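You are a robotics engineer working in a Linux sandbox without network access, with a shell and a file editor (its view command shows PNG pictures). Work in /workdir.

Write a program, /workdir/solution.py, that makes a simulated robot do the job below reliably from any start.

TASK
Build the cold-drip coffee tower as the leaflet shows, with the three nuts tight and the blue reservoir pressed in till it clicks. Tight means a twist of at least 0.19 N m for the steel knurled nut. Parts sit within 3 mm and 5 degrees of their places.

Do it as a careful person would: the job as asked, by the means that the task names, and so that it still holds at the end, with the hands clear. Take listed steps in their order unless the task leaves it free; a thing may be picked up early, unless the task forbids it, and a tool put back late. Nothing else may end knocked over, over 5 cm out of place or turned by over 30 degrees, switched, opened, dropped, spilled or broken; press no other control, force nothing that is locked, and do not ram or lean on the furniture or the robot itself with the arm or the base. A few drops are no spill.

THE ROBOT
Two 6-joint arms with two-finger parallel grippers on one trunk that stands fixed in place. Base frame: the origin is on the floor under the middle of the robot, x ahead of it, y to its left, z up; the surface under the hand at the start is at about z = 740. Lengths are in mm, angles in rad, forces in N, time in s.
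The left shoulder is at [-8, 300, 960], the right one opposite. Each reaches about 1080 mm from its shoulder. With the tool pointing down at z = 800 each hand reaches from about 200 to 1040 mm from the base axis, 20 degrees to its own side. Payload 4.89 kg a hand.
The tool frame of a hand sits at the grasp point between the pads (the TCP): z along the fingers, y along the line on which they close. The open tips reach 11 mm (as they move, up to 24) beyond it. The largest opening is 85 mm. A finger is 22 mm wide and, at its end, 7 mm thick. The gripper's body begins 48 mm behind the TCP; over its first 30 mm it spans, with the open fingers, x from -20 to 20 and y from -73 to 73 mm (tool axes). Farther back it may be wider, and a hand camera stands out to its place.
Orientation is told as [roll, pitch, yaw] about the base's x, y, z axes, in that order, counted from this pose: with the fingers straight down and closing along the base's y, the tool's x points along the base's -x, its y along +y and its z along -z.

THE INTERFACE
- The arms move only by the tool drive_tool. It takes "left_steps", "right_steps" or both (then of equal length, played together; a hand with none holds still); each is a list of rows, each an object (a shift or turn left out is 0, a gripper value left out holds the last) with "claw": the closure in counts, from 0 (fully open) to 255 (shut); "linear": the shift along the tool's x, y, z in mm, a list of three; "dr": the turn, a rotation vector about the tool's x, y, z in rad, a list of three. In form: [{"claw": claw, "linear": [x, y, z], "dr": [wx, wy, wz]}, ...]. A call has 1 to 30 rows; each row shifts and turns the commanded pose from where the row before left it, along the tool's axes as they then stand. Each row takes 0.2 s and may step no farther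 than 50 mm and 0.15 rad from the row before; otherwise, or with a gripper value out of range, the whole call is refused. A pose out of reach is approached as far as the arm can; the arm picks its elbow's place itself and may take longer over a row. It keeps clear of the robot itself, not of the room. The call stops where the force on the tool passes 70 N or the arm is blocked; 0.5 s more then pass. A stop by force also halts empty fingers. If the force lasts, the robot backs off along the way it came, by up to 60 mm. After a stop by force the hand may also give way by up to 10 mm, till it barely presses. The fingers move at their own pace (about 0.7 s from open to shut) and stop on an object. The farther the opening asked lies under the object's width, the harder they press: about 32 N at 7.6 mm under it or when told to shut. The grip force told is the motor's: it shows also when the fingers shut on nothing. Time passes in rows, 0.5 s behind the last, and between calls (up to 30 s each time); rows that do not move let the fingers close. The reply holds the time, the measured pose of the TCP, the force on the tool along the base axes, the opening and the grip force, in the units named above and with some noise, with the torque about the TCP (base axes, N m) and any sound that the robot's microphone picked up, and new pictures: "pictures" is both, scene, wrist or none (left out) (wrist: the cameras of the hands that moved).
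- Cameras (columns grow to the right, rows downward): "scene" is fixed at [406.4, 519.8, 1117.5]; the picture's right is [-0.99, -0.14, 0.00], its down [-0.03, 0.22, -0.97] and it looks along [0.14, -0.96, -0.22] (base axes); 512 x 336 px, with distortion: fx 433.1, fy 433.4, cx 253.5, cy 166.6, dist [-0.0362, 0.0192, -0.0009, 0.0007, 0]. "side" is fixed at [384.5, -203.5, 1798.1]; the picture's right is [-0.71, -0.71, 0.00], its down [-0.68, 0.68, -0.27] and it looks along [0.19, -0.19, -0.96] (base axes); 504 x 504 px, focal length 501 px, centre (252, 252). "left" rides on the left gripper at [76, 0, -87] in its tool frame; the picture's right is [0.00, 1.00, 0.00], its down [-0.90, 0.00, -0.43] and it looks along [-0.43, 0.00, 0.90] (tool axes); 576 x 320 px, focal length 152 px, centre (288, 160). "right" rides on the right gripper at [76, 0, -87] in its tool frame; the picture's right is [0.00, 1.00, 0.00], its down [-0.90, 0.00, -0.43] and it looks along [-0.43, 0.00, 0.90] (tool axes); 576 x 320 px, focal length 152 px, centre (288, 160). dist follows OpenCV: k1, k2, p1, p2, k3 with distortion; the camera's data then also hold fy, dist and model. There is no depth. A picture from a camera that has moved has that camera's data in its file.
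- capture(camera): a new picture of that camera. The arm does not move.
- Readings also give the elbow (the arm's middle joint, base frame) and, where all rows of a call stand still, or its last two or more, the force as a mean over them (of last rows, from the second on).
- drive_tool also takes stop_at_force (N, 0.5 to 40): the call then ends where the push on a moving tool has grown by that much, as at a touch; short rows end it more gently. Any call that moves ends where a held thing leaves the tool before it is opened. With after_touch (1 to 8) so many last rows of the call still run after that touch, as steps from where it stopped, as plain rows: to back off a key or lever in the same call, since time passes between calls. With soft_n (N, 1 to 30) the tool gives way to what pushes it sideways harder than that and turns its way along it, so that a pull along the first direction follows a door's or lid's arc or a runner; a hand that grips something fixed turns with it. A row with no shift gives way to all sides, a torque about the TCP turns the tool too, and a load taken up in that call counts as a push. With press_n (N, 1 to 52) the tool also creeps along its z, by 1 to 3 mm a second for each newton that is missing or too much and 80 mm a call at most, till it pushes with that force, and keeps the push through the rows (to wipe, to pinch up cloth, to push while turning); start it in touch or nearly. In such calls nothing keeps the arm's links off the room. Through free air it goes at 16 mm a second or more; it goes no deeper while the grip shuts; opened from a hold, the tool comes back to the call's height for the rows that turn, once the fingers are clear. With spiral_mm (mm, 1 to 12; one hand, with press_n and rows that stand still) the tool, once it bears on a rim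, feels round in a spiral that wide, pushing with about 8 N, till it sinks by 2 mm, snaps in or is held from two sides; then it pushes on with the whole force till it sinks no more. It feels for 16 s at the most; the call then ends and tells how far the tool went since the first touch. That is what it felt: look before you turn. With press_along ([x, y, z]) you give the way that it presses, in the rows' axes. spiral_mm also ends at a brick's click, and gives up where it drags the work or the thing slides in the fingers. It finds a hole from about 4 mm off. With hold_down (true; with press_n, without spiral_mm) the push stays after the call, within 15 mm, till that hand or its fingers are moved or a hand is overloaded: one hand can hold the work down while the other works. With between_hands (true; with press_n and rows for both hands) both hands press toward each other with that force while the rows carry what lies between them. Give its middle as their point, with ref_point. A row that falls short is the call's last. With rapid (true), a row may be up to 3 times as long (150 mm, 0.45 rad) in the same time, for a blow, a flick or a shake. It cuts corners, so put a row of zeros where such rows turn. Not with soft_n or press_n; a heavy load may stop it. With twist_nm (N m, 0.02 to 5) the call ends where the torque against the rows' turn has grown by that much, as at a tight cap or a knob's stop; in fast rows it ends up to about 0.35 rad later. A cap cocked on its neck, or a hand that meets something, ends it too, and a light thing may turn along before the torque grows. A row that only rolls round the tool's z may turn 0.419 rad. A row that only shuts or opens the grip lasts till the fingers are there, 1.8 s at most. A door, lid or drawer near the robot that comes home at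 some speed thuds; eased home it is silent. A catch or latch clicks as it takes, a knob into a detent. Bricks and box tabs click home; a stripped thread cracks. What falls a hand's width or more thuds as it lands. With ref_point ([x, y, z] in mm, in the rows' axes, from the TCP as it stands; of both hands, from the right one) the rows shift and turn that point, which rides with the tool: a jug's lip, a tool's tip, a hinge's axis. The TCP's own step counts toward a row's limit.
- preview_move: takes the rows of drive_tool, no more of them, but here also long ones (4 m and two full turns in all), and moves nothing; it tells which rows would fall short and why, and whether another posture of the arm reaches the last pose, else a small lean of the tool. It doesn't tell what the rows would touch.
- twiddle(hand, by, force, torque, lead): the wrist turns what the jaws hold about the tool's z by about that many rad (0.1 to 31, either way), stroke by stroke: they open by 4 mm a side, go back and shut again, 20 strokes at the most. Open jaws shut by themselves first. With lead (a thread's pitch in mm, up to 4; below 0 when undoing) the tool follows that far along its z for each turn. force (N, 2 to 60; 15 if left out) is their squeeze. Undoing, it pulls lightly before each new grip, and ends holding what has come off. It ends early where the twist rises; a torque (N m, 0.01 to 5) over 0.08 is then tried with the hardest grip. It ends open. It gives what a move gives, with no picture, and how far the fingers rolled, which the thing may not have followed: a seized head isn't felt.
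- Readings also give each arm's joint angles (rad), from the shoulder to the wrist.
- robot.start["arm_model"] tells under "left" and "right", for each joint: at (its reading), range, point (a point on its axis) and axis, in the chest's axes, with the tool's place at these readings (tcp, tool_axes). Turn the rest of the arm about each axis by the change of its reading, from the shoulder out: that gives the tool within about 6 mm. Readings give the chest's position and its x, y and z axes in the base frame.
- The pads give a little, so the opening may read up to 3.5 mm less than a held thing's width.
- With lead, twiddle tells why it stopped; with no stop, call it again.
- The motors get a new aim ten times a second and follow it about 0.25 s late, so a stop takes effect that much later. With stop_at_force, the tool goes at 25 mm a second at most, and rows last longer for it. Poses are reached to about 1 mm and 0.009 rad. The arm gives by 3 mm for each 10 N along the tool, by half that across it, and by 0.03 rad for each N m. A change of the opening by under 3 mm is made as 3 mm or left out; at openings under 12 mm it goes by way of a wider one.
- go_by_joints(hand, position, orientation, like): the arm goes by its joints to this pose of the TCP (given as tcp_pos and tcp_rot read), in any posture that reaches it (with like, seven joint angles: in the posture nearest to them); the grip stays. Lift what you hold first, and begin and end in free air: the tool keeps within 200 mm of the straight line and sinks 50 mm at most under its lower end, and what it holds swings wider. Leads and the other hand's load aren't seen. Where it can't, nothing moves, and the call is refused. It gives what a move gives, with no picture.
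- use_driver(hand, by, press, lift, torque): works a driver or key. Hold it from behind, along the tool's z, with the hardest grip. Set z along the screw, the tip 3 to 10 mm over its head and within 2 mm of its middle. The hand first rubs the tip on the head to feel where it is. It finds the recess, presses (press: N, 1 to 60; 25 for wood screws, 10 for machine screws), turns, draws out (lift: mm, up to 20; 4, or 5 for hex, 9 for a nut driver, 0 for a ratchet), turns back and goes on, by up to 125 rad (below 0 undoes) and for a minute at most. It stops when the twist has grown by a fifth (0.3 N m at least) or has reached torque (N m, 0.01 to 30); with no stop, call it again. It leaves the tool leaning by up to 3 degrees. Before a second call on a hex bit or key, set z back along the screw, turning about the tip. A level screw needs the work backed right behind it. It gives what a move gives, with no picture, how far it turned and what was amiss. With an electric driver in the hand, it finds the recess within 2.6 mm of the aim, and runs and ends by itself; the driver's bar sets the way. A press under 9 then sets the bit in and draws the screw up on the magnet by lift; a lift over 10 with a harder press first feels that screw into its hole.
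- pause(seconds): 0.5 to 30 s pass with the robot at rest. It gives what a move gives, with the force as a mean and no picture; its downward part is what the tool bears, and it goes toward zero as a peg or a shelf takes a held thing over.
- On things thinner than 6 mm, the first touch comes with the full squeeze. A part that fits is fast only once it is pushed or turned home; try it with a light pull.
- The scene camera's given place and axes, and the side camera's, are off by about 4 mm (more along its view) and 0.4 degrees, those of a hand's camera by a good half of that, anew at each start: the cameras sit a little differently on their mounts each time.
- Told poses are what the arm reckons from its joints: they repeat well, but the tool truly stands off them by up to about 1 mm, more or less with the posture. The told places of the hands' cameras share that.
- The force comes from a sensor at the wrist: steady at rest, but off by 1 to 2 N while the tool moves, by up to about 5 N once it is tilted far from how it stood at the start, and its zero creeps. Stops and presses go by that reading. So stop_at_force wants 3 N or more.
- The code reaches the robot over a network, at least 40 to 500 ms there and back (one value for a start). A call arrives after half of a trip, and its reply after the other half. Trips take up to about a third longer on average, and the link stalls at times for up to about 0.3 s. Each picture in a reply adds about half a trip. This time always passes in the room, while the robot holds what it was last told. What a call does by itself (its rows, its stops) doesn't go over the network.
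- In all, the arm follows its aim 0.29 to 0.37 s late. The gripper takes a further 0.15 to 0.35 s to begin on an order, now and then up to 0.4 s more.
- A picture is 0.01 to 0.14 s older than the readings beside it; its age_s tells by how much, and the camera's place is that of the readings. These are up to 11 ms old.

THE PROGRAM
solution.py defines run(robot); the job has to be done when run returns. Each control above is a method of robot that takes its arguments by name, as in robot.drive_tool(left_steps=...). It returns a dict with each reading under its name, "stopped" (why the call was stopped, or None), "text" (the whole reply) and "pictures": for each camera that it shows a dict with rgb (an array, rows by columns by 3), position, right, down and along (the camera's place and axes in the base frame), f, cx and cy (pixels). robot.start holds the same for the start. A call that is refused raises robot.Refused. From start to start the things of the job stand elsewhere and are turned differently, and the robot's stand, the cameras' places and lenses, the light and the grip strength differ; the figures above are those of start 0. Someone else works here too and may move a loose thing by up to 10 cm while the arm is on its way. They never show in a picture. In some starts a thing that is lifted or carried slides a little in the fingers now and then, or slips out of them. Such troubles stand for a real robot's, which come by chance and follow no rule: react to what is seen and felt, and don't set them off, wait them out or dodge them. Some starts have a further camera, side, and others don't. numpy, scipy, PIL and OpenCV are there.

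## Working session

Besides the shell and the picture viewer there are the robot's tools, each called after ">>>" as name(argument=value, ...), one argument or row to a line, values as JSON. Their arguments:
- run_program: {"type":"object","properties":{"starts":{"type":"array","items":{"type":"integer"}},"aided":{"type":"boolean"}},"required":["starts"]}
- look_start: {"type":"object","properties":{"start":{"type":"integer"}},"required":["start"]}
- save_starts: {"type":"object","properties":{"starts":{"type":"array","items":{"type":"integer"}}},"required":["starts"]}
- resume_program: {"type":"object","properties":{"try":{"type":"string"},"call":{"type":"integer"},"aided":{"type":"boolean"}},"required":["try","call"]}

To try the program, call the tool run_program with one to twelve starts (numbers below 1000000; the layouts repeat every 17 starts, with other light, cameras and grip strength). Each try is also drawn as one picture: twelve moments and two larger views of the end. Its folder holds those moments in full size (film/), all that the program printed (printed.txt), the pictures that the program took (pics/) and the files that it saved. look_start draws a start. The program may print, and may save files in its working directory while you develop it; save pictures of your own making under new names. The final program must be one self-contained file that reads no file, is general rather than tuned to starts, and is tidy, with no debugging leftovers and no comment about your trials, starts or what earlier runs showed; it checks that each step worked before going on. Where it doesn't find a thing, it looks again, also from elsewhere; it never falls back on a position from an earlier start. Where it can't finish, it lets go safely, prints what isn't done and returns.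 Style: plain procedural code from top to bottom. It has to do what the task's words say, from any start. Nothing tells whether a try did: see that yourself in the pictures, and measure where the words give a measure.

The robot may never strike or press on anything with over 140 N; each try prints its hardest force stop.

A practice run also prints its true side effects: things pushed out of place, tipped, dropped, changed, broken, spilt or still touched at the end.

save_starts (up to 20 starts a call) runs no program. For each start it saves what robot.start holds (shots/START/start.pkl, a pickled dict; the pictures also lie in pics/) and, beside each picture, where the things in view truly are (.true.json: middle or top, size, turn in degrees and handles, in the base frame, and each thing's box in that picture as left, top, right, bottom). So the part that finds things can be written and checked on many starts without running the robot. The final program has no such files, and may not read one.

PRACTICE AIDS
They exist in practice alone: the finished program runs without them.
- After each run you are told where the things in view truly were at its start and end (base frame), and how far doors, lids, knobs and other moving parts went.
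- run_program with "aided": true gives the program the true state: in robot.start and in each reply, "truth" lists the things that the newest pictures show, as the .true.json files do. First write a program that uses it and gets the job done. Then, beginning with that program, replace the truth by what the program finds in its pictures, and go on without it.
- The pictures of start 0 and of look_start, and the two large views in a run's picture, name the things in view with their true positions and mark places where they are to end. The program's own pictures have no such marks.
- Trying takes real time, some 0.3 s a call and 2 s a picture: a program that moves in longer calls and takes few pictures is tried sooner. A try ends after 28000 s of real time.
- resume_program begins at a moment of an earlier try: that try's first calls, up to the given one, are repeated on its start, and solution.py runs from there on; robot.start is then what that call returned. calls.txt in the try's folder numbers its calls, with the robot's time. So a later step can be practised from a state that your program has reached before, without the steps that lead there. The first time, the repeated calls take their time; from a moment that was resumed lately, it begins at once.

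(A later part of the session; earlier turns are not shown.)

```bash
cd /workdir && cat src/25_route.py src/30_see.py src/35_find.py
```

```text
def finely(start, poses):
    """The same way with poses close enough together for a check of clearance."""
    return [between(a, b, share) for a, b in zip([start] + poses, poses) for share in (1 / 3, 2 / 3, 1)]


def find_route(start, goal, balls, solids, room=12.0):
    """The shortest clear way over a net of stopovers; its links are checked only when they are wanted."""
    end_rooms = np.minimum(clearance([start, goal], balls, solids, room) - 0.5, room)
    stops = [shifted(end, height * UP - back * end[:3, 2]) for end in (start, goal)
             for height, back in ((30, 0), (70, 0), (0, 50), (130, 0), (70, 70), (220, 0), (320, 0))]
    random = np.random.default_rng(0)
    for count in (12, 60, 200):
        for _ in range(count):
            middle = between(start, goal, random.uniform(0, 1))
            axes = middle[:3, :3] @ turn(random.normal(0, 0.35, 3))
            stops.append(frame(middle[:3, 3] + random.normal([0, 40, 130], 80),
                               axes if random.uniform() < 0.6 else tool_axes(random.uniform(-120, 120), 0)))
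        nodes = [start, goal] + [pose for pose, free in zip(stops, clearance(stops, balls, solids)) if free > room + 2]
        angles, places = joints_for(nodes), np.array(nodes)[:, :3, 3]
        if np.isnan(angles).any():
            return None
        cost = np.linalg.norm(places[:, None] - places, axis=2) + 150 * np.abs(angles[:, None] - angles).max(2) + 30
        links = {}
        for _ in range(3 * count + 40):
            before = dijkstra(cost, indices=0, return_predecessors=True)[1]
            if before[1] < 0:
                break
            chain = [1]
            while chain[0] != 0:
                chain.insert(0, before[chain[0]])
            for a, b in zip(chain, chain[1:]):
                if (a, b) not in links:
                    way = joint_line(nodes[a], nodes[b])
                    fine = finely(nodes[a], way)
                    wanted = np.full(len(fine), room)
                    for end in {a, b} & {0, 1}:
                        away = np.array([np.dot(apart(pose, nodes[end]), [1, 100]) for pose in fine])
                        wanted = np.minimum(wanted, end_rooms[end] + 0.15 * np.maximum(away - 10, 0))
                    if (clearance(fine, balls, solids, room + 1) < wanted).any():
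                        cost[a, b] = cost[b, a] = 0
                        break
                    links[a, b] = way
            else:
                return [links[link] for link in zip(chain, chain[1:])]
    return None


def way_up(pose, balls, solids):
    """The pose straight above this one where there first is room; the pose itself if rising does not help."""
    column = [shifted(pose, height * UP) for height in range(0, 300, 10)]
    rooms = clearance(column, balls, solids, 13)
    top = np.argmax(rooms > 12)
    return column[top] if top and rooms[:top + 1].min() > min(rooms[0], 3) - 1.5 else pose


def travel(job, goal, rest=0):
    """Goes to the goal round everything that is known to stand in the way."""
    balls, solids = carried_balls(job), solids_of(job)
    start, end = way_up(job["aim"], balls, solids), way_up(goal, balls, solids)
    legs = find_route(start, end, balls, solids)
    if legs is None:
        raise Trouble("no clear way")
    legs = [line(job["aim"], start, 20)] * (start is not job["aim"]) + legs + [line(end, goal, 15)] * (end is not goal)
    follow(job, [pose for leg in legs for pose in leg + leg[-1:]][:-1], rest)
# ---------------------------------------------------------------- pictures

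CAMERA = frame([75.75, 0, -87.1], np.array([[0, -0.9029, -0.4298], [1, 0, 0], [0, -0.4298, 0.9029]]))
# Edges of one open finger in the tool frame; they show how the camera really sits on its mount.
FINGER_EDGES = np.array([
    [-10.98, 42.63, 5.12, -10.99, 42.6, -23.32], [7.56, 42.63, 10.5, -2.41, 42.55, 10.51],
    [9.55, 14.59, -48.52, 9.45, 9.29, -48.47], [13.56, 30.9, -47.43, 13.54, 21.9, -57.98],
    [17.61, 30.31, -66.42, 16.98, 39.16, -56.14], [-11.13, 61.29, -42.07, -13.68, 61.04, -56.12],
    [11.62, 70.99, -64.24, 11.81, 73.43, -43.65], [7.02, 66.78, -33.76, 6.81, 62.68, -32.06],
    [7.02, 55.71, -21.23, 6.78, 55.9, -12.2]]).reshape(-1, 2, 3)
BLUR_BIAS = 0.35  # pixels by which blur may make a thing look wider or slimmer all round


def project(view, points):
    """Columns and rows of points in a view; points behind the camera land far outside."""
    local = (points - view["pose"][:3, 3]) @ view["pose"][:3, :3]
    return np.where(local[..., 2:] > 5, view["f"] * local[..., :2] / np.maximum(local[..., 2:], 5), 1e4) + view["middle"]


def sample(image, pixels, how=cv2.INTER_LINEAR):
    """The image at these (column, row) places; zero outside."""
    flat = pixels.reshape(-1, 2).astype(np.float32)
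    padded = np.resize(flat, ((len(flat) // 256 + 1) * 256, 2)).reshape(-1, 256, 2)
    values = cv2.remap(image, padded, None, how).reshape((-1,) + image.shape[2:])
    return values[:len(flat)].reshape(pixels.shape[:-1] + image.shape[2:])


def lens_of(picture):
    return {"f": picture["f"], "middle": np.array([picture["cx"], picture["cy"]]) - 0.5}


def find_mount(pictures):
    """The camera's true pose on the tool, from where the open fingers show in its pictures."""
    grey = gaussian_filter(np.mean([picture["rgb"].mean(2) for picture in pictures], 0), 0.7)
    ends = np.concatenate([FINGER_EDGES, (FINGER_EDGES * [1, -1, 1])[:, ::-1]])
    points = ends[:, :1] + np.linspace(0, 1, 7)[:, None] * (ends[:, 1:] - ends[:, :1])

    def mount(error):
        return frame(CAMERA[:3, 3] + error[:3], CAMERA[:3, :3] @ turn(error[3:6] / 1000))

    def expected(error):
        pixels = project(dict(lens_of(pictures[0]), pose=mount(error)), points)
        return pixels, unit(pixels[:, -1:] - pixels[:, :1])[..., ::-1] * [-1, 1]

    def misfit(error, found):
        pixels, normals = expected(error)
        return np.r_[(((found - pixels) * normals).sum(-1) - error[6]).ravel() / 0.25, error / [2, 2, 2, 3, 3, 3, 0.3]]

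    error = np.zeros(7)
    for reach in (12, 4, 2):
        pixels, normals = expected(error)
        offsets = np.arange(-reach, reach + 0.01, 0.1)
        across = pixels[:, :, None] + normals[:, :, None] * offsets[:, None]
        rise = np.gradient(map_coordinates(grey, [across[..., 1], across[..., 0]], mode="nearest"), axis=-1)
        found = pixels + normals * offsets[rise.argmax(-1)][..., None]
        error = least_squares(misfit, error, loss="soft_l1", args=(found,)).x
    return mount(error)


def make_view(picture, mount, opening):
    """A picture with the camera's true pose and a mask of what the gripper leaves open."""
    told = frame(picture["position"], np.stack([picture["right"], picture["down"], picture["along"]], 1))
    view = dict(lens_of(picture), pose=mount, rgb=cv2.GaussianBlur(picture["rgb"].astype(np.float32), (0, 0), 0.6))
    view["open"] = np.zeros(picture["rgb"].shape[:2], np.uint8)
    view["open"][3:-3, 3:-3] = 1
    balls = hand_balls(round(min(opening, 85)))
    depths = (balls[:, :3] - mount[:3, 3]) @ mount[:3, 2]
    for pixel, radius, depth in zip(project(view, balls[:, :3]), balls[:, 3], depths):
        if depth > radius + 12:
            size = view["f"] * (radius + 3) / depth
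            cv2.circle(view["open"], tuple(np.round(pixel).astype(int).tolist()), int(size + 1), 0, -1)
    view["free"] = view["open"]
    view["pose"] = told @ np.linalg.inv(CAMERA) @ mount
    return view


def in_sight(view, points, screens):
    """Which points the view shows, past the gripper and these solids."""
    shown = sample(view["open"], project(view, points), cv2.INTER_NEAREST) > 0
    if shown.any():
        eye, middle = view["pose"][:3, 3], points[shown].mean(0)
        size = np.linalg.norm(points[shown] - middle, axis=1).max()
        for solid in screens:
            toward = solid["pose"][:3, 3] - eye
            foot = np.clip(toward @ (middle - eye) / np.sum((middle - eye) ** 2), 0, 1) * (middle - eye)
            if np.linalg.norm(toward - foot) < size + np.linalg.norm(solid["half"]):
                shown &= first_hit(solid, eye, points, -0.3) >= 1
    return shown


def edges_across(view, pixels, normals, reach):
    """Offsets (in pixels) and strengths of the edges met along the normals; a change of hue outweighs a shadow."""
    offsets = np.arange(-reach - 1, reach + 1.01, 0.5)
    colours = sample(view["rgb"], pixels[:, None] + offsets[:, None] * normals[:, None], cv2.INTER_CUBIC)
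    change, level = colours[:, 2:] - colours[:, :-2], colours[:, 1:-1] + 4
    brighter = (change * unit(level)).sum(-1)
    size = np.sqrt(np.maximum(16 * (change ** 2).sum(-1) - 15 * brighter ** 2, 0))
    before, peak, after = size[:, :-2], size[:, 1:-1], size[:, 2:]
    found = (peak > before) & (peak >= after)
    nudge = np.where(found, 0.25 * (before - after) / np.minimum(before + after - 2 * peak, -1e-6), 0)
    contrast = peak / (np.linalg.norm(level[:, 1:-1], axis=-1) + 40)
    return offsets[2:-2] + nudge, found * contrast ** 2 / (contrast ** 2 + 0.07 ** 2)


def border_across(view, material, pixels, normals, reach):
    """Where, along outward normals, a material ends, judged by how much of it lies on them."""
    across = pixels[:, None] + np.arange(0.5 - reach, reach)[:, None] * normals[:, None]
    free = sample(view["free"], across, cv2.INTER_NEAREST)
    filled = np.minimum(1.5 * sample(view["shows"][material], across), 1)
    return ((filled - 0.5) * free).sum(1, keepdims=True), free.mean(1, keepdims=True) ** 4


def on_silhouette(kind, pose, eye, points, ways):
    """For edge points, the points just beside them as the eye sees it, and whether those are off the thing."""
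    beside = points + 3.0 * unit(ways - unit(points - eye) * (ways * unit(points - eye)).sum(1, keepdims=True))
    return beside, np.isinf(np.min([first_hit(solid, eye, beside, 1.5) for solid in solids_at(kind, pose)], 0))


def evidence_for(views, members, screens, reach, material):
    """For the members' edge points in all views: the edges found near them and how a shift or turn would move them."""
    rows = []
    for view, (kind, pose) in product(views, members):
        eye = view["pose"][:3, 3]
        points, directions, ways = outline(kind, pose, eye)
        shown = in_sight(view, points, screens)
        if material:
            shown &= on_silhouette(kind, pose, eye, points, ways)[1]
        if shown.sum() >= 8:
            points = points[shown]
            pixels = project(view, points)
            normals = unit(project(view, points + 0.1 * directions[shown]) - pixels)[:, ::-1] * [-1, 1]
            pull = np.einsum("nij,nj->ni", project(view, points[:, None] + 0.1 * np.eye(3)) - pixels[:, None], normals) / 0.1
            sign = np.where((pull * ways[shown]).sum(1, keepdims=True) < 0, -1, 1)
            normals, pull = sign * normals, sign * pull
            found = border_across(view, material, pixels, normals, reach) if material \
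                else edges_across(view, pixels, normals, reach)
            rows.append(found + (np.c_[pull, np.cross(points - middle_of(*members[0]), pull)],))
    return [np.concatenate(column) for column in zip(*rows)]


def fit(views, kind, pose, freedom, screens=(), reaches=(5, 3, 2), material=None, company=()):
    """Moves a thing till its edges lie on those in the pictures, and tells how well they do, from 0 to 1.

    Each row of freedom is a shift and a turn by which the thing may well be off. With a material, its patches
    are matched instead, which is rougher but works from farther off. Things in its company move with it."""
    score, total, start = 0.0, np.zeros(len(freedom) + 1), np.linalg.inv(pose)
    for reach in reaches:
        others = [(thing["kind"], pose @ start @ thing["pose"]) for thing in company]
        own = [solid for member in [(kind, pose)] + others for solid in solids_at(*member)] if company else []
        evidence = evidence_for(views, [(kind, pose)] + others, list(screens) + own, reach, material)
        if not evidence:
            return pose, 0.0
        offsets, strengths, pulls = evidence
        pulls, step = np.c_[pulls @ freedom.T, np.full(len(pulls), BLUR_BIAS)], np.zeros(len(total))
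        offsets = offsets - BLUR_BIAS * total[-1]
        for width in [reach] if material else np.geomspace(reach / 2, max(reach / 5, 0.5), 6):
            weights = strengths * np.exp(-0.5 * ((offsets - (pulls @ step)[:, None]) / width) ** 2)
            weights /= weights.sum(1, keepdims=True) + 0.3
            trust = (4.0 if material else 0.25) / width ** 2
            step = np.linalg.solve(trust * pulls.T * weights.sum(1) @ pulls + np.eye(len(step)),
                                   trust * pulls.T @ (weights * offsets).sum(1) - total)
        total += step
        motion, middle = step[:-1] @ freedom, middle_of(kind, pose)
        pose = frame(middle + motion[:3], turn(motion[3:])) @ shifted(pose, -middle)
        score = (strengths * np.exp(-0.5 * ((offsets - (pulls @ step)[:, None]) / 0.6) ** 2)).max(1).mean()
    return pose, score


SLIDING = np.diag([5.0, 5, 0, 0, 0, 0.1])[[0, 1, 5]]
TUMBLING = np.diag([5.0, 5, 5, 0.15, 0.15, 0.15])


# ---------------------------------------------------------------- finding things

# Brightness, redness and yellowness against the mat, as logarithms: their means, then the triangle of their spreads.
MATERIALS = {
    "mat": [-0.05, 0.0, 0.0, 0.19, -0.016, 0.010, -0.012, 0.004, 0.012],
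    "pine": [0.0, 0.075, 0.042, 0.14, -0.018, 0.013, -0.013, 0.006, 0.011],
    "wall": [-0.31, 0.051, -0.012, 0.19, -0.007, 0.016, -0.011, 0.018, 0.019],
    "walnut": [-0.87, 0.242, 0.127, 0.20, -0.046, 0.043, -0.059, 0.031, 0.037],
    "sheen": [-0.50, 0.135, 0.005, 0.13, -0.028, 0.022, -0.024, 0.014, 0.016],
    "oak": [-0.65, 0.208, 0.310, 0.22, -0.014, 0.017, -0.035, 0.026, 0.032],
    "copper": [-1.15, 0.581, 0.637, 0.30, -0.100, 0.047, -0.207, 0.074, 0.083],
    "brass": [-1.00, 0.262, 1.005, 0.32, -0.065, 0.031, -0.271, 0.078, 0.195],
    "black": [-1.30, 0.020, -0.062, 0.28, -0.026, 0.026, -0.028, 0.021, 0.037],
    "blue": [-0.70, -0.290, -0.380, 0.17, 0.040, 0.060, 0.040, 0.040, 0.035],
    "glass": [-0.27, -0.069, -0.074, 0.13, 0.002, 0.027, 0.010, 0.020, 0.021],
    "white": [0.06, -0.027, -0.068, 0.19, -0.015, 0.010, -0.012, 0.004, 0.013],
    "steel": [-0.35, 0.005, -0.057, 0.28, -0.034, 0.022, -0.045, 0.017, 0.023]}
MADE_OF = {"tower": "walnut", "bar": "oak", "rack": "oak", "reservoir": "blue", "spreader": "black", "dripper": "brass",
           "sleeve": "copper", "plate": "walnut", "cover": "walnut", "carafe": "glass", "cylinder": "glass",
           "filter": "white", "nut": "steel"}
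FURNITURE = ("tower", "bar", "rack")
PALE = ("steel", "white", "glass")
CELL, LEVELS = 4.0, 28
LEAST_MATCH = 0.5
# The bench, from where the base is set out: its front edge, the leaflet's foot, the wall and the next kit's near corner.
BENCH_FRONT, LEAFLET_FOOT, WALL, NEIGHBOUR = -350.0, 256.0, -400.0, (-85.0, 118.0)


def floor_grid(low, high, step):
    x, y = np.meshgrid(np.arange(low[0], high[0], step), np.arange(low[1], high[1], step), indexing="ij")
    return np.stack([x, y, 0 * x + TABLE], -1)


def mat_colour(views, low, high):
    points = floor_grid(low, high, 8).reshape(-1, 3)
    return np.median(np.concatenate([sample(view["rgb"], project(view, points))[in_sight(view, points, [])]
                                     for view in views]), 0)


def on_bench(home, points):
    """Which points on the table are within this kit's part of the bench."""
    x, y, _ = np.moveaxis(points - home, -1, 0)
    return (x > BENCH_FRONT) & (x < LEAFLET_FOOT) & (y > WALL) & (y < np.where(x < NEIGHBOUR[0], 220, NEIGHBOUR[1]))


def tell_materials(view, mat, home=None):
    """Adds to the view how likely each pixel is to show each material; pale ones are told only against the bench."""
    red, green, blue = np.log((view["rgb"] + 4) / (mat + 4)).transpose(2, 0, 1)
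    tint = np.stack([(red + green + blue) / 3, red - green, green - blue], -1)
    odds = {}
    for name, numbers in MATERIALS.items():
        spread = np.zeros((3, 3), np.float32)
        spread[np.tril_indices(3)] = numbers[3:]
        off = (tint - np.float32(numbers[:3])) @ np.linalg.inv(spread).T
        odds[name] = (1 + (off ** 2).sum(-1) / 5) ** -4 / np.linalg.det(spread)
    total = sum(odds.values()) + 1.5 * odds["mat"] + 0.05
    view["shows"] = {name: odds[name] / total for name in set(MADE_OF.values())}
    view["shows"]["steel"] += view["shows"]["white"]
    view["shows"]["walnut"] += odds["sheen"] / total
    if home is not None:
        pixels = np.stack(np.meshgrid(np.arange(tint.shape[1]), np.arange(tint.shape[0])), -1)
        rays = np.dstack([(pixels - view["middle"]) / view["f"], np.ones(tint.shape[:2])]) @ view["pose"][:3, :3].T
        eye = view["pose"][:3, 3]
        bench = on_bench(home, eye + rays * (TABLE - eye[2]) / np.minimum(rays[..., 2:], -1e-3))
        for name in PALE:
            view["shows"][name] *= bench


def body_points(kind):
    """Points spread through a kind of thing and through a skin of air round it."""
    corners = CREASES[kind][:, 0]
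    points = np.random.default_rng(0).uniform(corners.min(0) - 10, corners.max(0) + 10, (40000, 3))
    points = points[points[:, 2] < (30 if kind == "tower" else 100)]
    depth = np.min([distance_to(solid, points) for solid in SOLIDS[kind]], 0)
    return points[depth < -1.5][:110], points[(depth > 4) & (depth < 9)][:110]


BODIES = {kind: body_points(kind) for kind in SOLIDS}


def lowest(kind, pose):
    return carry(pose, CREASES[kind][:, 0])[:, 2].min()


def resting_tilts(kind):
    """The tilts at which a kind of thing can rest on a flat top."""
    if kind not in STEPS:
        return [0.0]
    profile = np.array([[side * radius, z] for radius, *ends in STEPS[kind] for z in ends for side in (-1, 1)], float)
    faces = ConvexHull(profile).equations
    tilts = np.unique(np.round(np.arccos(-faces[:, 1]), 3))
    return tilts[:2] if kind == "sleeve" else tilts


def resting_poses(kind):
    """The ways that a kind of thing can rest, with its middle over the origin."""
    period = 1 if kind in STEPS else 180 if kind in ("bar", "rack") else 120
    for tilt in list(resting_tilts(kind)) + ([1.05, 2.05] if kind in ("reservoir", "cylinder", "carafe") else []):
        for yaw in range(0, 360, 20) if np.sin(tilt) > 0.01 else range(0, period, 10):
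            pose = spun(frame(), yaw) @ frame(axes=turn([0, tilt, 0]))
            middle = middle_of(kind, pose)
            yield shifted(pose, [-middle[0], -middle[1], -lowest(kind, pose)])


def perches(kind):
    """Heights over the table at which its lowest point may be: on the table, on a plate or the rack, in or on the bar."""
    if kind in FURNITURE:
        return [0]
    return {"reservoir": [0, 12, 14, 26], "dripper": [0, 2, 12, 26]}.get(kind, [0, 12, 26])


def material_volume(views, material, floor):
    """For each cell over the floor grid, how much the views that show it agree on this material."""
    cells = (floor[None] + CELL * (np.arange(LEVELS) + 0.5)[:, None, None, None] * UP).astype(np.float32)
    votes, voters = 0, 0
    for view in views:
        if "cells" not in view:
            view["cells"] = project(view, cells).astype(np.float32).reshape(-1, floor.shape[1], 2)
        free = view["free"].astype(np.float32)
        votes = votes + cv2.remap(view["shows"][material] * free, view["cells"], None, cv2.INTER_LINEAR)
        voters = voters + cv2.remap(free, view["cells"], None, cv2.INTER_LINEAR)
    return (votes / np.maximum(voters, 2)).reshape(cells.shape[:3])


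def guesses(kind, volume, floor, allowed, count):
    """The resting poses that best fill the volume with the thing and leave its skin of air empty."""
    margin, (rows, columns) = 36, allowed.shape
    padded = np.pad(volume, ((0, 12), (margin, margin), (margin, margin)))
    found = []
    for pose in resting_poses(kind):
        for perch in {height // 12 * 12 for height in perches(kind)}:
            fill = np.zeros(allowed.shape, np.float32)
            for points, weight in zip(BODIES[kind], (1.0, -0.8)):
                points = carry(pose, points) + perch * UP
                cells = np.floor(points[points[:, 2] > 0] / CELL + [0.5, 0.5, 0]).astype(int) + [margin, margin, 0]
                fill += weight / len(cells) * sum(padded[z, x:x + rows, y:y + columns] for x, y, z in cells)
            for _ in range(count + 1):
                x, y = np.unravel_index(np.argmax(fill * allowed), fill.shape)
                guess = shifted(pose, floor[x, y] + perch * UP)
                found.append((fill[x, y] + likeliness(kind, guess), guess))
                fill[max(x - 6, 0):x + 7, max(y - 6, 0):y + 7] = 0
    spots = []
    for fill, pose in sorted(found, key=lambda guess: -guess[0]):
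        middle = middle_of(kind, pose)
        spot = next((spot for spot in spots if np.linalg.norm((spot["middle"] - middle)[:2]) < 24), None)
        if spot is None and len(spots) < count + 2 and (len(spots) < count or fill > 0.4 * spots[count - 1]["fill"]):
            spots.append({"middle": middle, "fill": fill, "poses": [pose]})
        elif spot and fill > 0.75 * spot["fill"] and len(spot["poses"]) < (24 if count == 1 and spot is spots[0] else 8):
            spot["poses"].append(pose)
    return [pose for spot in spots for pose in spot["poses"]]


def middle_of(kind, pose):
    return carry(pose, BODIES[kind][0].mean(0) * UP)


def likeliness(kind, pose):
    """What speaks for a pose beforehand: things mostly stand the right way up, and seldom on their heads."""
    return 0.1 if pose[2, 2] > 0.999 else -0.1 if pose[2, 2] < -0.9 and kind in STEPS else 0.0


def differs(kind, one, other):
    """How far, in mm, a thing has to move between two poses, leaving out turns that make no difference."""
    if kind in STEPS:
        ends = np.outer([0, STEPS[kind][-1][2]], UP)
        rim = STEPS[kind][-1][0] * np.linalg.norm(one[:3, 2] - other[:3, 2])
        return max(np.linalg.norm(carry(one, ends) - carry(other, ends), axis=1).max(), rim)
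    corners = CREASES[kind][::7, 0]
    turns = (0, 180) if kind in ("bar", "rack") else (0, 120, 240)
    return min(np.linalg.norm(carry(one, corners) - carry(spun(other, angle), corners), axis=1).max() for angle in turns)


def colour_match(views, kind, pose, screens):
    """How much more the thing's material shows inside its outline than just outside it."""
    inside, outside = [[0]], [[0]]
    for view in views:
        eye, shows = view["pose"][:3, 3], view["shows"][MADE_OF[kind]]
        points, _, ways = outline(kind, pose, eye)
        beside, off = on_silhouette(kind, pose, eye, points, ways)
        for values, spots in ((inside, carry(pose, BODIES[kind][0])), (outside, beside[off])):
            values.append(sample(shows, project(view, spots[in_sight(view, spots, screens)])))
    inside, outside = np.concatenate(inside), np.concatenate(outside)
    return inside.sum() / (len(inside) + 10) - outside.mean()


def at_rest(kind, pose):
    """The pose set exactly on the face and the perch that it nearly rests on; None if it is propped up."""
    tilt = np.arccos(np.clip(pose[2, 2], -1, 1))
    nearest = min(resting_tilts(kind), key=lambda resting: abs(resting - tilt))
    middle = middle_of(kind, pose)
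    change = turn((nearest - tilt) * unit(np.cross(UP, pose[:3, 2])))
    level = frame(middle + change @ (pose[:3, 3] - middle), change @ pose[:3, :3])
    drop = min((lowest(kind, level) - TABLE - perch for perch in perches(kind)), key=abs)
    return shifted(level, -drop * UP) if abs(nearest - tilt) < 0.1 and abs(drop) < 3.5 else None


def best_views(views, kind, pose):
    body = carry(pose, BODIES[kind][0])
    worth = [in_sight(view, body, []).mean() / np.linalg.norm(view["pose"][:3, 3] - body[0]) for view in views]
    return [views[index] for index in np.argsort(worth)[:-7:-1]]


def locate(views, kind, guess, screens):
    """Fits a thing near the guess, at rest if that will do; gives its pose and how well it matches the pictures."""
    views, rest, fits = best_views(views, kind, guess), at_rest(kind, guess), []
    if rest is not None:
        fits.append(fit(views, kind, rest, SLIDING, screens))
    if kind not in FURNITURE:
        pose, score = fit(views, kind, guess, TUMBLING, screens)
        rest = at_rest(kind, pose)
        if rest is None:
            doubt = 0.25 if abs(pose[2, 2]) > 0.98 else 0.06
            fits.append((pose, score - doubt - 0.05 * max(TABLE - 2 - lowest(kind, pose), 0)))
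        elif not fits or differs(kind, rest, fits[0][0]) > 1.5:
            fits.append(fit(views, kind, rest, SLIDING, screens, (3, 2)))
    rated = [(pose, score + 0.5 * (colour_match(views, kind, pose, screens) + likeliness(kind, pose))) for pose, score in fits]
    return max(rated, key=lambda result: result[1])


def sharpened(views, kind, rough_poses, screens):
    """The guesses after a rough fit by material, without doubles."""
    poses = []
    for pose in rough_poses:
        standing = kind not in STEPS or abs(pose[2, 2]) > 0.999
        if MADE_OF[kind] not in PALE or not standing:
            pose = fit(best_views(views, kind, pose)[:4], kind, pose, SLIDING if standing else TUMBLING, screens,
                       (9, 9, 6, 4), MADE_OF[kind])[0]
        if all(differs(kind, pose, other) > 5 for other in poses):
            poses.append(pose)
    return poses


def overlap(kind, pose, solids):
    """The share of a thing that would lie inside these solids."""
    body = BODIES[kind][0]
    body = carry(pose, body[body[:, 2] > SPIGOTS.get(kind, 0)])
    return np.mean(np.min([distance_to(solid, body) for solid in solids] + [np.ones(len(body))], 0) < 0)


def covered_by(view, kind, pose):
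    """The pixels of a view that a thing takes up."""
    covered = np.zeros_like(view["open"])
    for solid in solids_at(kind, pose):
        section = ring(12) if solid["round"] else np.array([[1, 1, 0], [1, -1, 0], [-1, -1, 0], [-1, 1, 0]])
        corners = np.concatenate([section - UP, section + UP]) * (solid["half"] + 1.5)
        pixels = project(view, carry(solid["pose"], corners))
        if pixels.max() < 5000:
            cv2.fillConvexPoly(covered, cv2.convexHull(np.round(pixels).astype(np.int32)), 1)
    return covered


def blot_out(views, thing):
    """Marks a thing's pixels as explained; those of a flat one still count for whatever may stand on it."""
    kind = thing["kind"]
    for view in views:
        rest = 1 - covered_by(view, kind, thing["pose"])
        if kind in FURNITURE or kind == "plate":
            for material in {MADE_OF[kind], "walnut"} | ({"steel"} if kind != "plate" else set()):
                view["shows"][material] = view["shows"][material] * rest
        else:
            view["free"] = view["free"] * rest


def solids_for(things):
    return [solid for thing in things for solid in solids_at(thing["kind"], thing["pose"])]


def in_holders(kind, things):
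    """The poses in which the rack or the bar would hold a kind of thing."""
    holder, places, height = ("rack", RACK_PEGS, 12) if kind == "sleeve" else ("bar", BAR_HOLES, 26 - SPIGOTS.get(kind, 0))
    return [shifted(thing["pose"] @ place, height * UP) for thing in things for place in places
            if thing["kind"] == holder and (kind == "sleeve" or kind in SPIGOTS)]


def search(views, wanted, floor, allowed, known, hints=()):
    """Finds the wanted kinds, one thing after the other, where nothing that is known explains the pictures."""
    views = [dict(view, free=view["open"], shows=dict(view["shows"])) for view in views]
    found = []
    for thing in known:
        blot_out(views, thing)
    for kind in (kind for kind in MADE_OF if kind in wanted):
        count, screens = wanted.count(kind), solids_for(known + found)
        volume = material_volume(views, MADE_OF[kind], floor)
        poses = sharpened(views, kind, guesses(kind, volume, floor, allowed, count), screens)
        poses += in_holders(kind, known + found) + [hint["pose"] for hint in hints if hint["kind"] == kind]
        fits = [locate(views, kind, pose, screens) for pose in poses]
        for pose, score in sorted(fits, key=lambda result: -result[1]):
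            if count and score > LEAST_MATCH and overlap(kind, pose, solids_for(known + found)) < 0.05:
                found.append({"kind": kind, "pose": pose, "score": score})
                found[-1]["all"] = fits  # dev
                blot_out(views, found[-1])
                count -= 1
    return found
```

```bash
cd /workdir && cat src/40_world.py src/45_look.py src/50_plan.py
```

```text
# ---------------------------------------------------------------- what stands where

SAFE_HEIGHT = TABLE + 112
ROBOT_BODY = [block(frame([0, 0, 400]), (180, 600, 400)), block(frame([0, 0, 950]), (190, 250, 200))]


def built(job):
    """The base and what has been fitted to it, in that order."""
    return [thing for thing in job["things"] if thing.get("placed")]


def loose_things(job):
    return [thing for thing in job["things"] if not thing.get("placed") and thing is not job["held"]]


def missing(job):
    kinds = list(KIT)
    for thing in job["things"][1:]:
        kinds.remove(thing["kind"])
    return kinds


def forget(job, things):
    job["things"] = [thing for thing in job["things"] if not any(thing is other for other in things)]


def bench_top(foot):
    return block(frame(foot + [150, 0, -100]), (510, 900, 100))


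def room_solids(foot):
    """The walls, the leaflet, the next kit and the robot's body."""
    leaflet = frame(foot + [LEAFLET_FOOT, -170, 0], turn([0, 0.465, 0])) @ frame([22, 0, 155])
    return ROBOT_BODY + [block(frame(foot + [0, WALL - 100, 260]), (2000, 100, 1000)),
                         block(frame(foot + [500, 0, 260]), (100, 2000, 1000)), block(leaflet, (22, 215, 160)),
                         block(frame(foot + [NEIGHBOUR[0] + 260, NEIGHBOUR[1] + 300, 0]), (260, 300, 170))]


def surroundings(job, without):
    """The solids round a thing: those that are known exactly, and those that need more room."""
    firm, loose = [bench_top(job["home"])], room_solids(job["home"])
    for thing in job["things"]:
        if thing is not without and thing.get("placed") and thing["kind"] == "cylinder":
            firm.append(drum(thing["pose"], *STEPS["cylinder"][1], bore=CYLINDER_BORE))
        elif thing is not without:
            (firm if thing.get("placed") or thing["kind"] in ("plate", "bar") else loose).extend(solids_for([thing]))
    return firm, loose


def solids_of(job):
    """What is kept clear of on the way: the room, the tower, and all the space that loose things may fill."""
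    return room_solids(job["home"]) + [bench_top(job["home"] + (SAFE_HEIGHT - 14 - TABLE) * UP)] + solids_for(built(job))


def screens_of(job, without):
    return solids_for([thing for thing in job["things"] if thing is not without])


def skin_points(kind):
    if kind not in STEPS:
        return CREASES[kind][::2, 0]
    return np.concatenate([radius * ring(radius, 9) + z * UP for radius, low, high in STEPS[kind]
                           for z in np.linspace(low, high, int((high - low) / 12) + 2)])


def loaded_balls(opening, kind=None, pose_in_tool=None):
    """Balls that cover the hand and what it holds."""
    if kind is None:
        return hand_balls(round(opening))
    points = carry(pose_in_tool, skin_points(kind))
    return np.concatenate([hand_balls(round(opening)), np.c_[points, np.ones(len(points))]])


def carried_balls(job):
    held = job["held"]
    return loaded_balls(min(gap(job), 85), *([held["kind"], held["in_tool"]] if held else []))


def rise_to_safety(tool, balls):
    """How far the tool has to rise till all of it is above the loose things."""
    return max(SAFE_HEIGHT - (carry(tool, balls[:, :3])[:, 2] - balls[:, 3]).min(), 0)


# ---------------------------------------------------------------- looking

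# Where the tool goes to see the whole bench: its place from the tower's foot, its yaw and its lean.
SURVEY = [(150, -185, 180, 0, -6), (70, -185, 160, 0, 0), (-20, -185, 160, 0, 0), (-110, -185, 160, 0, 0),
          (-180, -200, 150, 0, -22), (-180, -20, 150, 0, -22), (-140, 60, 160, 0, 0), (-20, 0, 290, 0, 0), (120, -20, 290, 0, 0)]
BENCH_SPOTS = [(-240, -320), (-40, -320), (160, -320), (-240, -130), (160, -130), (-200, 70), (160, 50), (-40, -140)]


def tower_pose(job):
    return job["things"][0]["pose"]


def snap(job):
    return job["robot"].capture(camera="right")["pictures"]["right"]


def view_of(job, picture, opening):
    view = make_view(picture, job["mount"], opening)
    tell_materials(view, job["mat"], job.get("home"))
    return view


def look(job):
    job["view"] = view_of(job, snap(job), gap(job))
    return job["view"]


def find_tower(job):
    """Finds the base from high above, and gives the pictures taken for it."""
    pictures = []
    move(job, nudged(job, max(1080 - here(job)[2, 3], 0) * UP))
    for y in (-330, -180):
        for x in (480, 620, 760):
            move(job, frame([x, y, 1080], tool_axes(0, 0)), rest=2)
            pictures.append(snap(job))
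        job["mount"] = find_mount(pictures)
        job["mat"] = mat_colour([make_view(picture, job["mount"], 85) for picture in pictures], (450, -560), (780, -250))
        floor = floor_grid((380, -480), (920, y + 330), CELL)
        found = search([view_of(job, picture, 85) for picture in pictures], ["tower"], floor, np.ones(floor.shape[:2]), [])
        if found and (found[0]["score"] > 0.75 or y > -330):
            job.update(things=[dict(found[0], placed=True)], home=found[0]["pose"][:3, 3])
            return pictures
    raise Trouble("the base with its rods is not in sight")


def survey_pictures(job):
    pictures = []
    set_opening(job, 85)
    for x, y, z, yaw, lean in SURVEY:
        for higher in (0, 60, 140):
            goal = frame(job["home"] + [x, y, z + higher], tool_axes(yaw, lean))
            if clearance(goal, hand_balls(85), solids_of(job))[0] > 12:
                travel(job, goal, rest=2)
                pictures.append(snap(job))
                break
    return pictures


def search_area(job, views, low, high, doubted):
    """Seeks the doubted things, and those that are missing, between two corners on the table."""
    forget(job, doubted)
    floor = floor_grid(low, high, CELL)
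    allowed = on_bench(job["home"], floor)
    job["things"] += search(views, missing(job), floor, allowed, job["things"], doubted)
    note("search", describe(job), missing(job))  # dev


def search_bench(job, views):
    foot = job["home"][:2]
    search_area(job, views, foot + [BENCH_FRONT, WALL], foot + [LEAFLET_FOOT + 20, 220], loose_things(job))


def first_survey(job):
    """Learns the camera's mount, the light and the tower's exact place, and finds the parts."""
    pictures = find_tower(job)
    pictures += survey_pictures(job)
    job["mount"] = find_mount(pictures)
    foot = job["home"][:2]
    job["mat"] = mat_colour([make_view(picture, job["mount"], 85) for picture in pictures], foot + [-300, -370], foot + [240, 85])
    views = [view_of(job, picture, 85) for picture in pictures]
    job["things"][0]["pose"] = fit(views, "tower", tower_pose(job), SLIDING, (), (5, 3, 2, 2))[0]
    search_bench(job, views)


def viewpoints(job, target, count):
    """Poses of the tool that show a point from close by and from different sides."""
    poses, rays, screens = [], [], solids_for(built(job))
    balls = carried_balls(job)
    for axes in (tool_axes(yaw, lean) for yaw in range(-150, 151, 30) for lean in (-20, 15, 40)):
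        eye_height = rise_to_safety(frame(-axes @ CAMERA[:3, 3], axes), balls) + 2
        for across, down in ((0, -0.25), (-0.7, -0.2), (0.7, -0.2), (0, -0.6)):
            ray = unit(axes @ CAMERA[:3, :3] @ [across, down, 1])
            for farther in (0, 70) if ray[2] < -0.4 else ():
                distance = max((target[2] - eye_height) / ray[2], 120) + farther
                poses.append(frame(target - distance * ray - axes @ CAMERA[:3, 3], axes))
                rays.append(distance * ray)
    poses, rays = np.array(poses), np.array(rays)
    hidden = np.min([first_hit(solid, target, target - rays, 8) for solid in screens], 0) < 1
    worth = np.where(clearance(poses, balls, solids_of(job), 14) > 12.5, 1.0, 0) * np.where(hidden, 50, 130) \
        / np.linalg.norm(rays, axis=1)
    joints, last, chosen, novelty = np.nan_to_num(joints_for(poses)), joints_for(here(job))[0], [], np.ones(len(poses))
    for _ in range(count):
        index = np.argmax(worth * novelty / (1 + 0.12 * np.abs(joints - np.nan_to_num(last)).max(1)))
        if worth[index] > 0:
            chosen.append(poses[index])
        novelty, last = np.minimum(novelty, np.linalg.norm(unit(rays) - unit(rays[index]), axis=1)), joints[index]
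    return chosen


def look_around(job, target, count):
    if not job["held"]:
        set_opening(job, 85)
    views = []
    for pose in viewpoints(job, target, count):
        travel(job, pose, rest=2)
        views.append(look(job))
    return views


def search_near(job, spot, count=4):
    """Takes a close look round a spot, and seeks anew all that was thought to be there."""
    spot = np.array([spot[0], spot[1], TABLE + 25])
    views = look_around(job, spot, count)
    doubted = [thing for thing in loose_things(job) if thing["kind"] not in FURNITURE
               and np.linalg.norm((middle_of(thing["kind"], thing["pose"]) - spot)[:2]) < 70]
    known = len(job["things"]) - len(doubted)
    search_area(job, views, spot[:2] - 140, spot[:2] + 140, doubted)
    for thing in job["things"][known:]:
        thing["inspected"] = np.linalg.norm((middle_of(thing["kind"], thing["pose"]) - spot)[:2]) < 70


def find_missing(job, kinds):
    """Looks over the bench, and then into each part of it, till no thing of these kinds is missing."""
    if set(kinds) & set(missing(job)):
        search_bench(job, [view_of(job, picture, 85) for picture in survey_pictures(job)])
    for spot in BENCH_SPOTS:
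        if set(kinds) & set(missing(job)):
            search_near(job, job["home"][:2] + spot, 3)


def past_load(job, view):
    """The view without the part that the held thing takes up."""
    if not job["held"]:
        return view
    pose = view["pose"] @ np.linalg.inv(job["mount"]) @ job["held"]["in_tool"]
    return dict(view, open=view["open"] * (1 - covered_by(view, job["held"]["kind"], pose)))


def fit_tower(job, views, shift, angle, reaches):
    """The motion that lays all that is built on the pictures, and how well it does."""
    base, *parts = built(job)
    views = [past_load(job, view) for view in views]
    pose, score = fit(views, "tower", base["pose"], np.diag([shift, shift, 0.7, 0.003, 0.003, angle]), (), reaches,
                      company=[thing for thing in parts if thing["kind"] in ("plate", "sleeve")])
    note(f"  tower {score:.2f}", np.round(pose[:3, 3] - base["pose"][:3, 3], 1), np.round(turn_vector(pose[:3, :3] @ base["pose"][:3, :3].T), 3))  # dev
    return pose @ np.linalg.inv(base["pose"]), score


def shift_tower(job, motion):
    """Lets all that is built follow a motion, as far as that runs along the table."""
    old = tower_pose(job)
    middle = carry(motion @ old, 100 * UP)
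    new = frame([*middle[:2], TABLE], turn(turn_vector(motion[:3, :3]) * UP) @ old[:3, :3])
    for thing in built(job):
        thing["pose"] = new @ np.linalg.inv(old) @ thing["pose"]


def measure_tower(job):
    """Looks at the tower from three sides to learn exactly how it stands, since its base can slide."""
    views = look_around(job, carry(tower_pose(job), 130 * UP), 3)
    motion, score = fit_tower(job, views, 4.0, 0.05, (6, 4, 2, 2))
    if score < 0.5:
        floor = floor_grid(tower_pose(job)[:2, 3] - 130, tower_pose(job)[:2, 3] + 130, CELL)
        for found in search(views, ["tower"], floor, np.ones(floor.shape[:2]), []):
            pose = min(same_poses("tower", found["pose"]), key=lambda pose: apart(pose, tower_pose(job))[1])
            shift_tower(job, pose @ np.linalg.inv(tower_pose(job)))
        motion, score = fit_tower(job, views, 4.0, 0.05, (6, 4, 2, 2))
    if score < 0.4:
        raise Trouble("the tower cannot be made out")
    shift_tower(job, motion)
    return views


# ---------------------------------------------------------------- choosing grips

HANDLES = {"carafe": [0], "sleeve": [0], "cylinder": [1], "filter": [2, 0], "spreader": [1], "nut": [1], "dripper": [2],
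           "reservoir": [1], "cover": [2, 1]}
LEANS = [sign * lean for lean in (0, 15, 30, 38, 46, 56, 70, 90, 110, 130, 150, 180) for sign in (1, -1)][1:-1]
WIDER_TO_TAKE, WIDER_TO_LET_GO = 13.0, 6.0
LEAST_ROOM, AMPLE_ROOM = 5.0, 10.0


def pinch_faces(kind):
    """Where the pads can pinch a kind of thing: the width there, the points that they may touch, the tool's yaws."""
    if kind == "plate":
        x, z = np.meshgrid(np.arange(30, 56.5, 1.0), np.arange(0, 12.5, 1.0))
        return [(28.0, np.c_[x.ravel(), 0 * x.ravel(), z.ravel()], (0, 180), [[x, 0, z] for x in (44, 50) for z in (8, 10, 12, 14)])]
    return [(2 * radius, np.outer(np.arange(low, high + 0.1, 0.5), UP), (0,),
             np.outer(np.linspace(high - 3.5, low + 5, int(np.ceil((high - low - 8.5) / 13)) + 1), UP))
            for radius, low, high in (STEPS[kind][index] for index in HANDLES[kind])]


@lru_cache(maxsize=None)
def grips_for(kind):
    """The ways to hold a kind of thing, as tool poses in its own frame, the best first."""
    grips = []
    for number, (width, face, yaws, spots) in enumerate(pinch_faces(kind)):
        tip, balls = finger_tip(width), hand_balls(round(width + 4))
        on_pad = [(0, 5.5), (0, 9), (0, 15)] + {"carafe": [(-6, 15), (6, 15)], "filter": [(0, 3.5)]}.get(kind, [])
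        for axes, lean in ((tool_axes(yaw, lean), lean) for yaw in yaws for lean in LEANS):
            tools = []
            for spot, (side, depth) in ((spot, place) for spot in spots for place in on_pad):
                tool = frame(spot - axes @ [side, 0, tip - depth], axes)
                local = carry(np.linalg.inv(tool), face)
                touched = local[(np.abs(local[:, 0]) < 10) & (local[:, 2] < tip - 1) & (local[:, 2] > tip - 36)]
                room = min((distance_to(solid, carry(tool, balls[:, :3])) - balls[:, 3]).min() for solid in SOLIDS[kind])
                if len(touched) > 8 and room > 1.2 and all(apart(tool, other)[0] > 1.5 for other in tools):
                    tools.append(tool)
                    length = np.linalg.norm(np.ptp(touched, axis=0))
                    cost = 0.025 * abs(lean) + 0.15 * max(20 - length, 0) + 0.12 * abs(depth - 15) + 0.015 * spot[2] \
                        + 0.1 * abs(side) + 2 * number
                    grips.append({"tool": tool, "width": width, "lean": lean, "cost": cost})
    return sorted(grips, key=lambda grip: grip["cost"])


def same_poses(kind, pose):
    """The poses in which a thing looks the same as in this one."""
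    poses = [spun(pose, angle) for angle in range(0, 360, 15 if kind in STEPS else 120)]
    if kind == "sleeve" and pose[2, 2] < 0.9:
        poses += [pose @ frame([0, 0, STEPS[kind][0][2]], POINTING_DOWN) for pose in poses]
    return np.array(poses)


def room_for(tools, opening, world):
    balls = hand_balls(round(min(opening, 85)))
    return np.minimum(clearance(tools, balls, world[0], AMPLE_ROOM - 3.5) + 3.5, clearance(tools, balls, world[1], AMPLE_ROOM))


def way_out(tool, back, rise):
    """Poses from the tool's pose on: first back along the fingers, then straight up."""
    drawn_back = shifted(tool, -back * tool[:3, 2])
    return [tool] + line(tool, drawn_back, 8)[:int(back)] + line(drawn_back, shifted(drawn_back, rise * UP), 10)


def best_hold(kind, pose, grip, wider, world, least_rise=0.0):
    """The best pose of the tool for this grip on a thing, with a clear way to it from above; None if there is none."""
    poses = same_poses(kind, pose)
    tools, width = poses @ grip["tool"], grip["width"]
    joints = joints_for(tools)
    strain = 0.25 * np.abs(joints[:, 5]) + 0.6 * np.abs(joints[:, 4] - 1.5) + 4 * np.maximum(np.abs(joints[:, 5]) - 2.6, 0)
    rooms = np.where(tools[:, 2, 2] < 0.3, room_for(tools, width + wider, world), -99)
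    open_hand, best = hand_balls(round(min(width + wider, 85))), None
    for index in np.argsort(np.nan_to_num(strain, nan=99) - rooms)[:5]:
        if rooms[index] < LEAST_ROOM or (best and best["worth"] >= rooms[index] - strain[index]):
            break
        tool = tools[index]
        rise = max(rise_to_safety(tool, loaded_balls(width, kind, np.linalg.inv(grip["tool"]))), least_rise)
        for back in (0, 30):
            way = way_out(tool, back, rise)
            if clearance(way, open_hand, solids_at(kind, pose)).min() > 1.0:
                closed = room_for(way_out(tool, 0, rise), width, world).min()
                room = min(room_for(way, width + wider, world).min(), closed)
                if room >= LEAST_ROOM and (not best or room - strain[index] > best["worth"]):
                    best = {"pose": poses[index], "back": back, "rise": rise, "room": room, "worth": room - strain[index]}
                break
    return best


def plan_move(kind, take, put):
    """The best grip that works at both ends of a move. Each end gives the hold for a grip, or None."""
    best = None
    for grip in grips_for(kind):
        if best and grip["cost"] > best["grip"]["cost"] + 0.5 * (2 * AMPLE_ROOM - best["take"]["room"] - best["put"]["room"]):
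            break
        end = put(grip)
        start = end and (not best or end["worth"] + AMPLE_ROOM - grip["cost"] > best["worth"]) and take(grip)
        if start and (not best or start["worth"] + end["worth"] - grip["cost"] > best["worth"]):
            best = {"grip": grip, "take": start, "put": end, "worth": start["worth"] + end["worth"] - grip["cost"]}
    return best


def holds_at(kind, pose, wider, world, least_rise=0.0):
    """A function that gives the best hold of each grip on a thing at this pose, and remembers it."""
    known = {}

    def hold(grip):
        if id(grip) not in known:
            tilt = np.degrees(np.arccos(np.clip(pose[2, 2], -1, 1)))
            hopeless = kind != "sleeve" and abs(abs(grip["lean"]) - tilt) > 100
            known[id(grip)] = None if hopeless else best_hold(kind, pose, grip, wider, world, least_rise)
        return known[id(grip)]
    return hold
```

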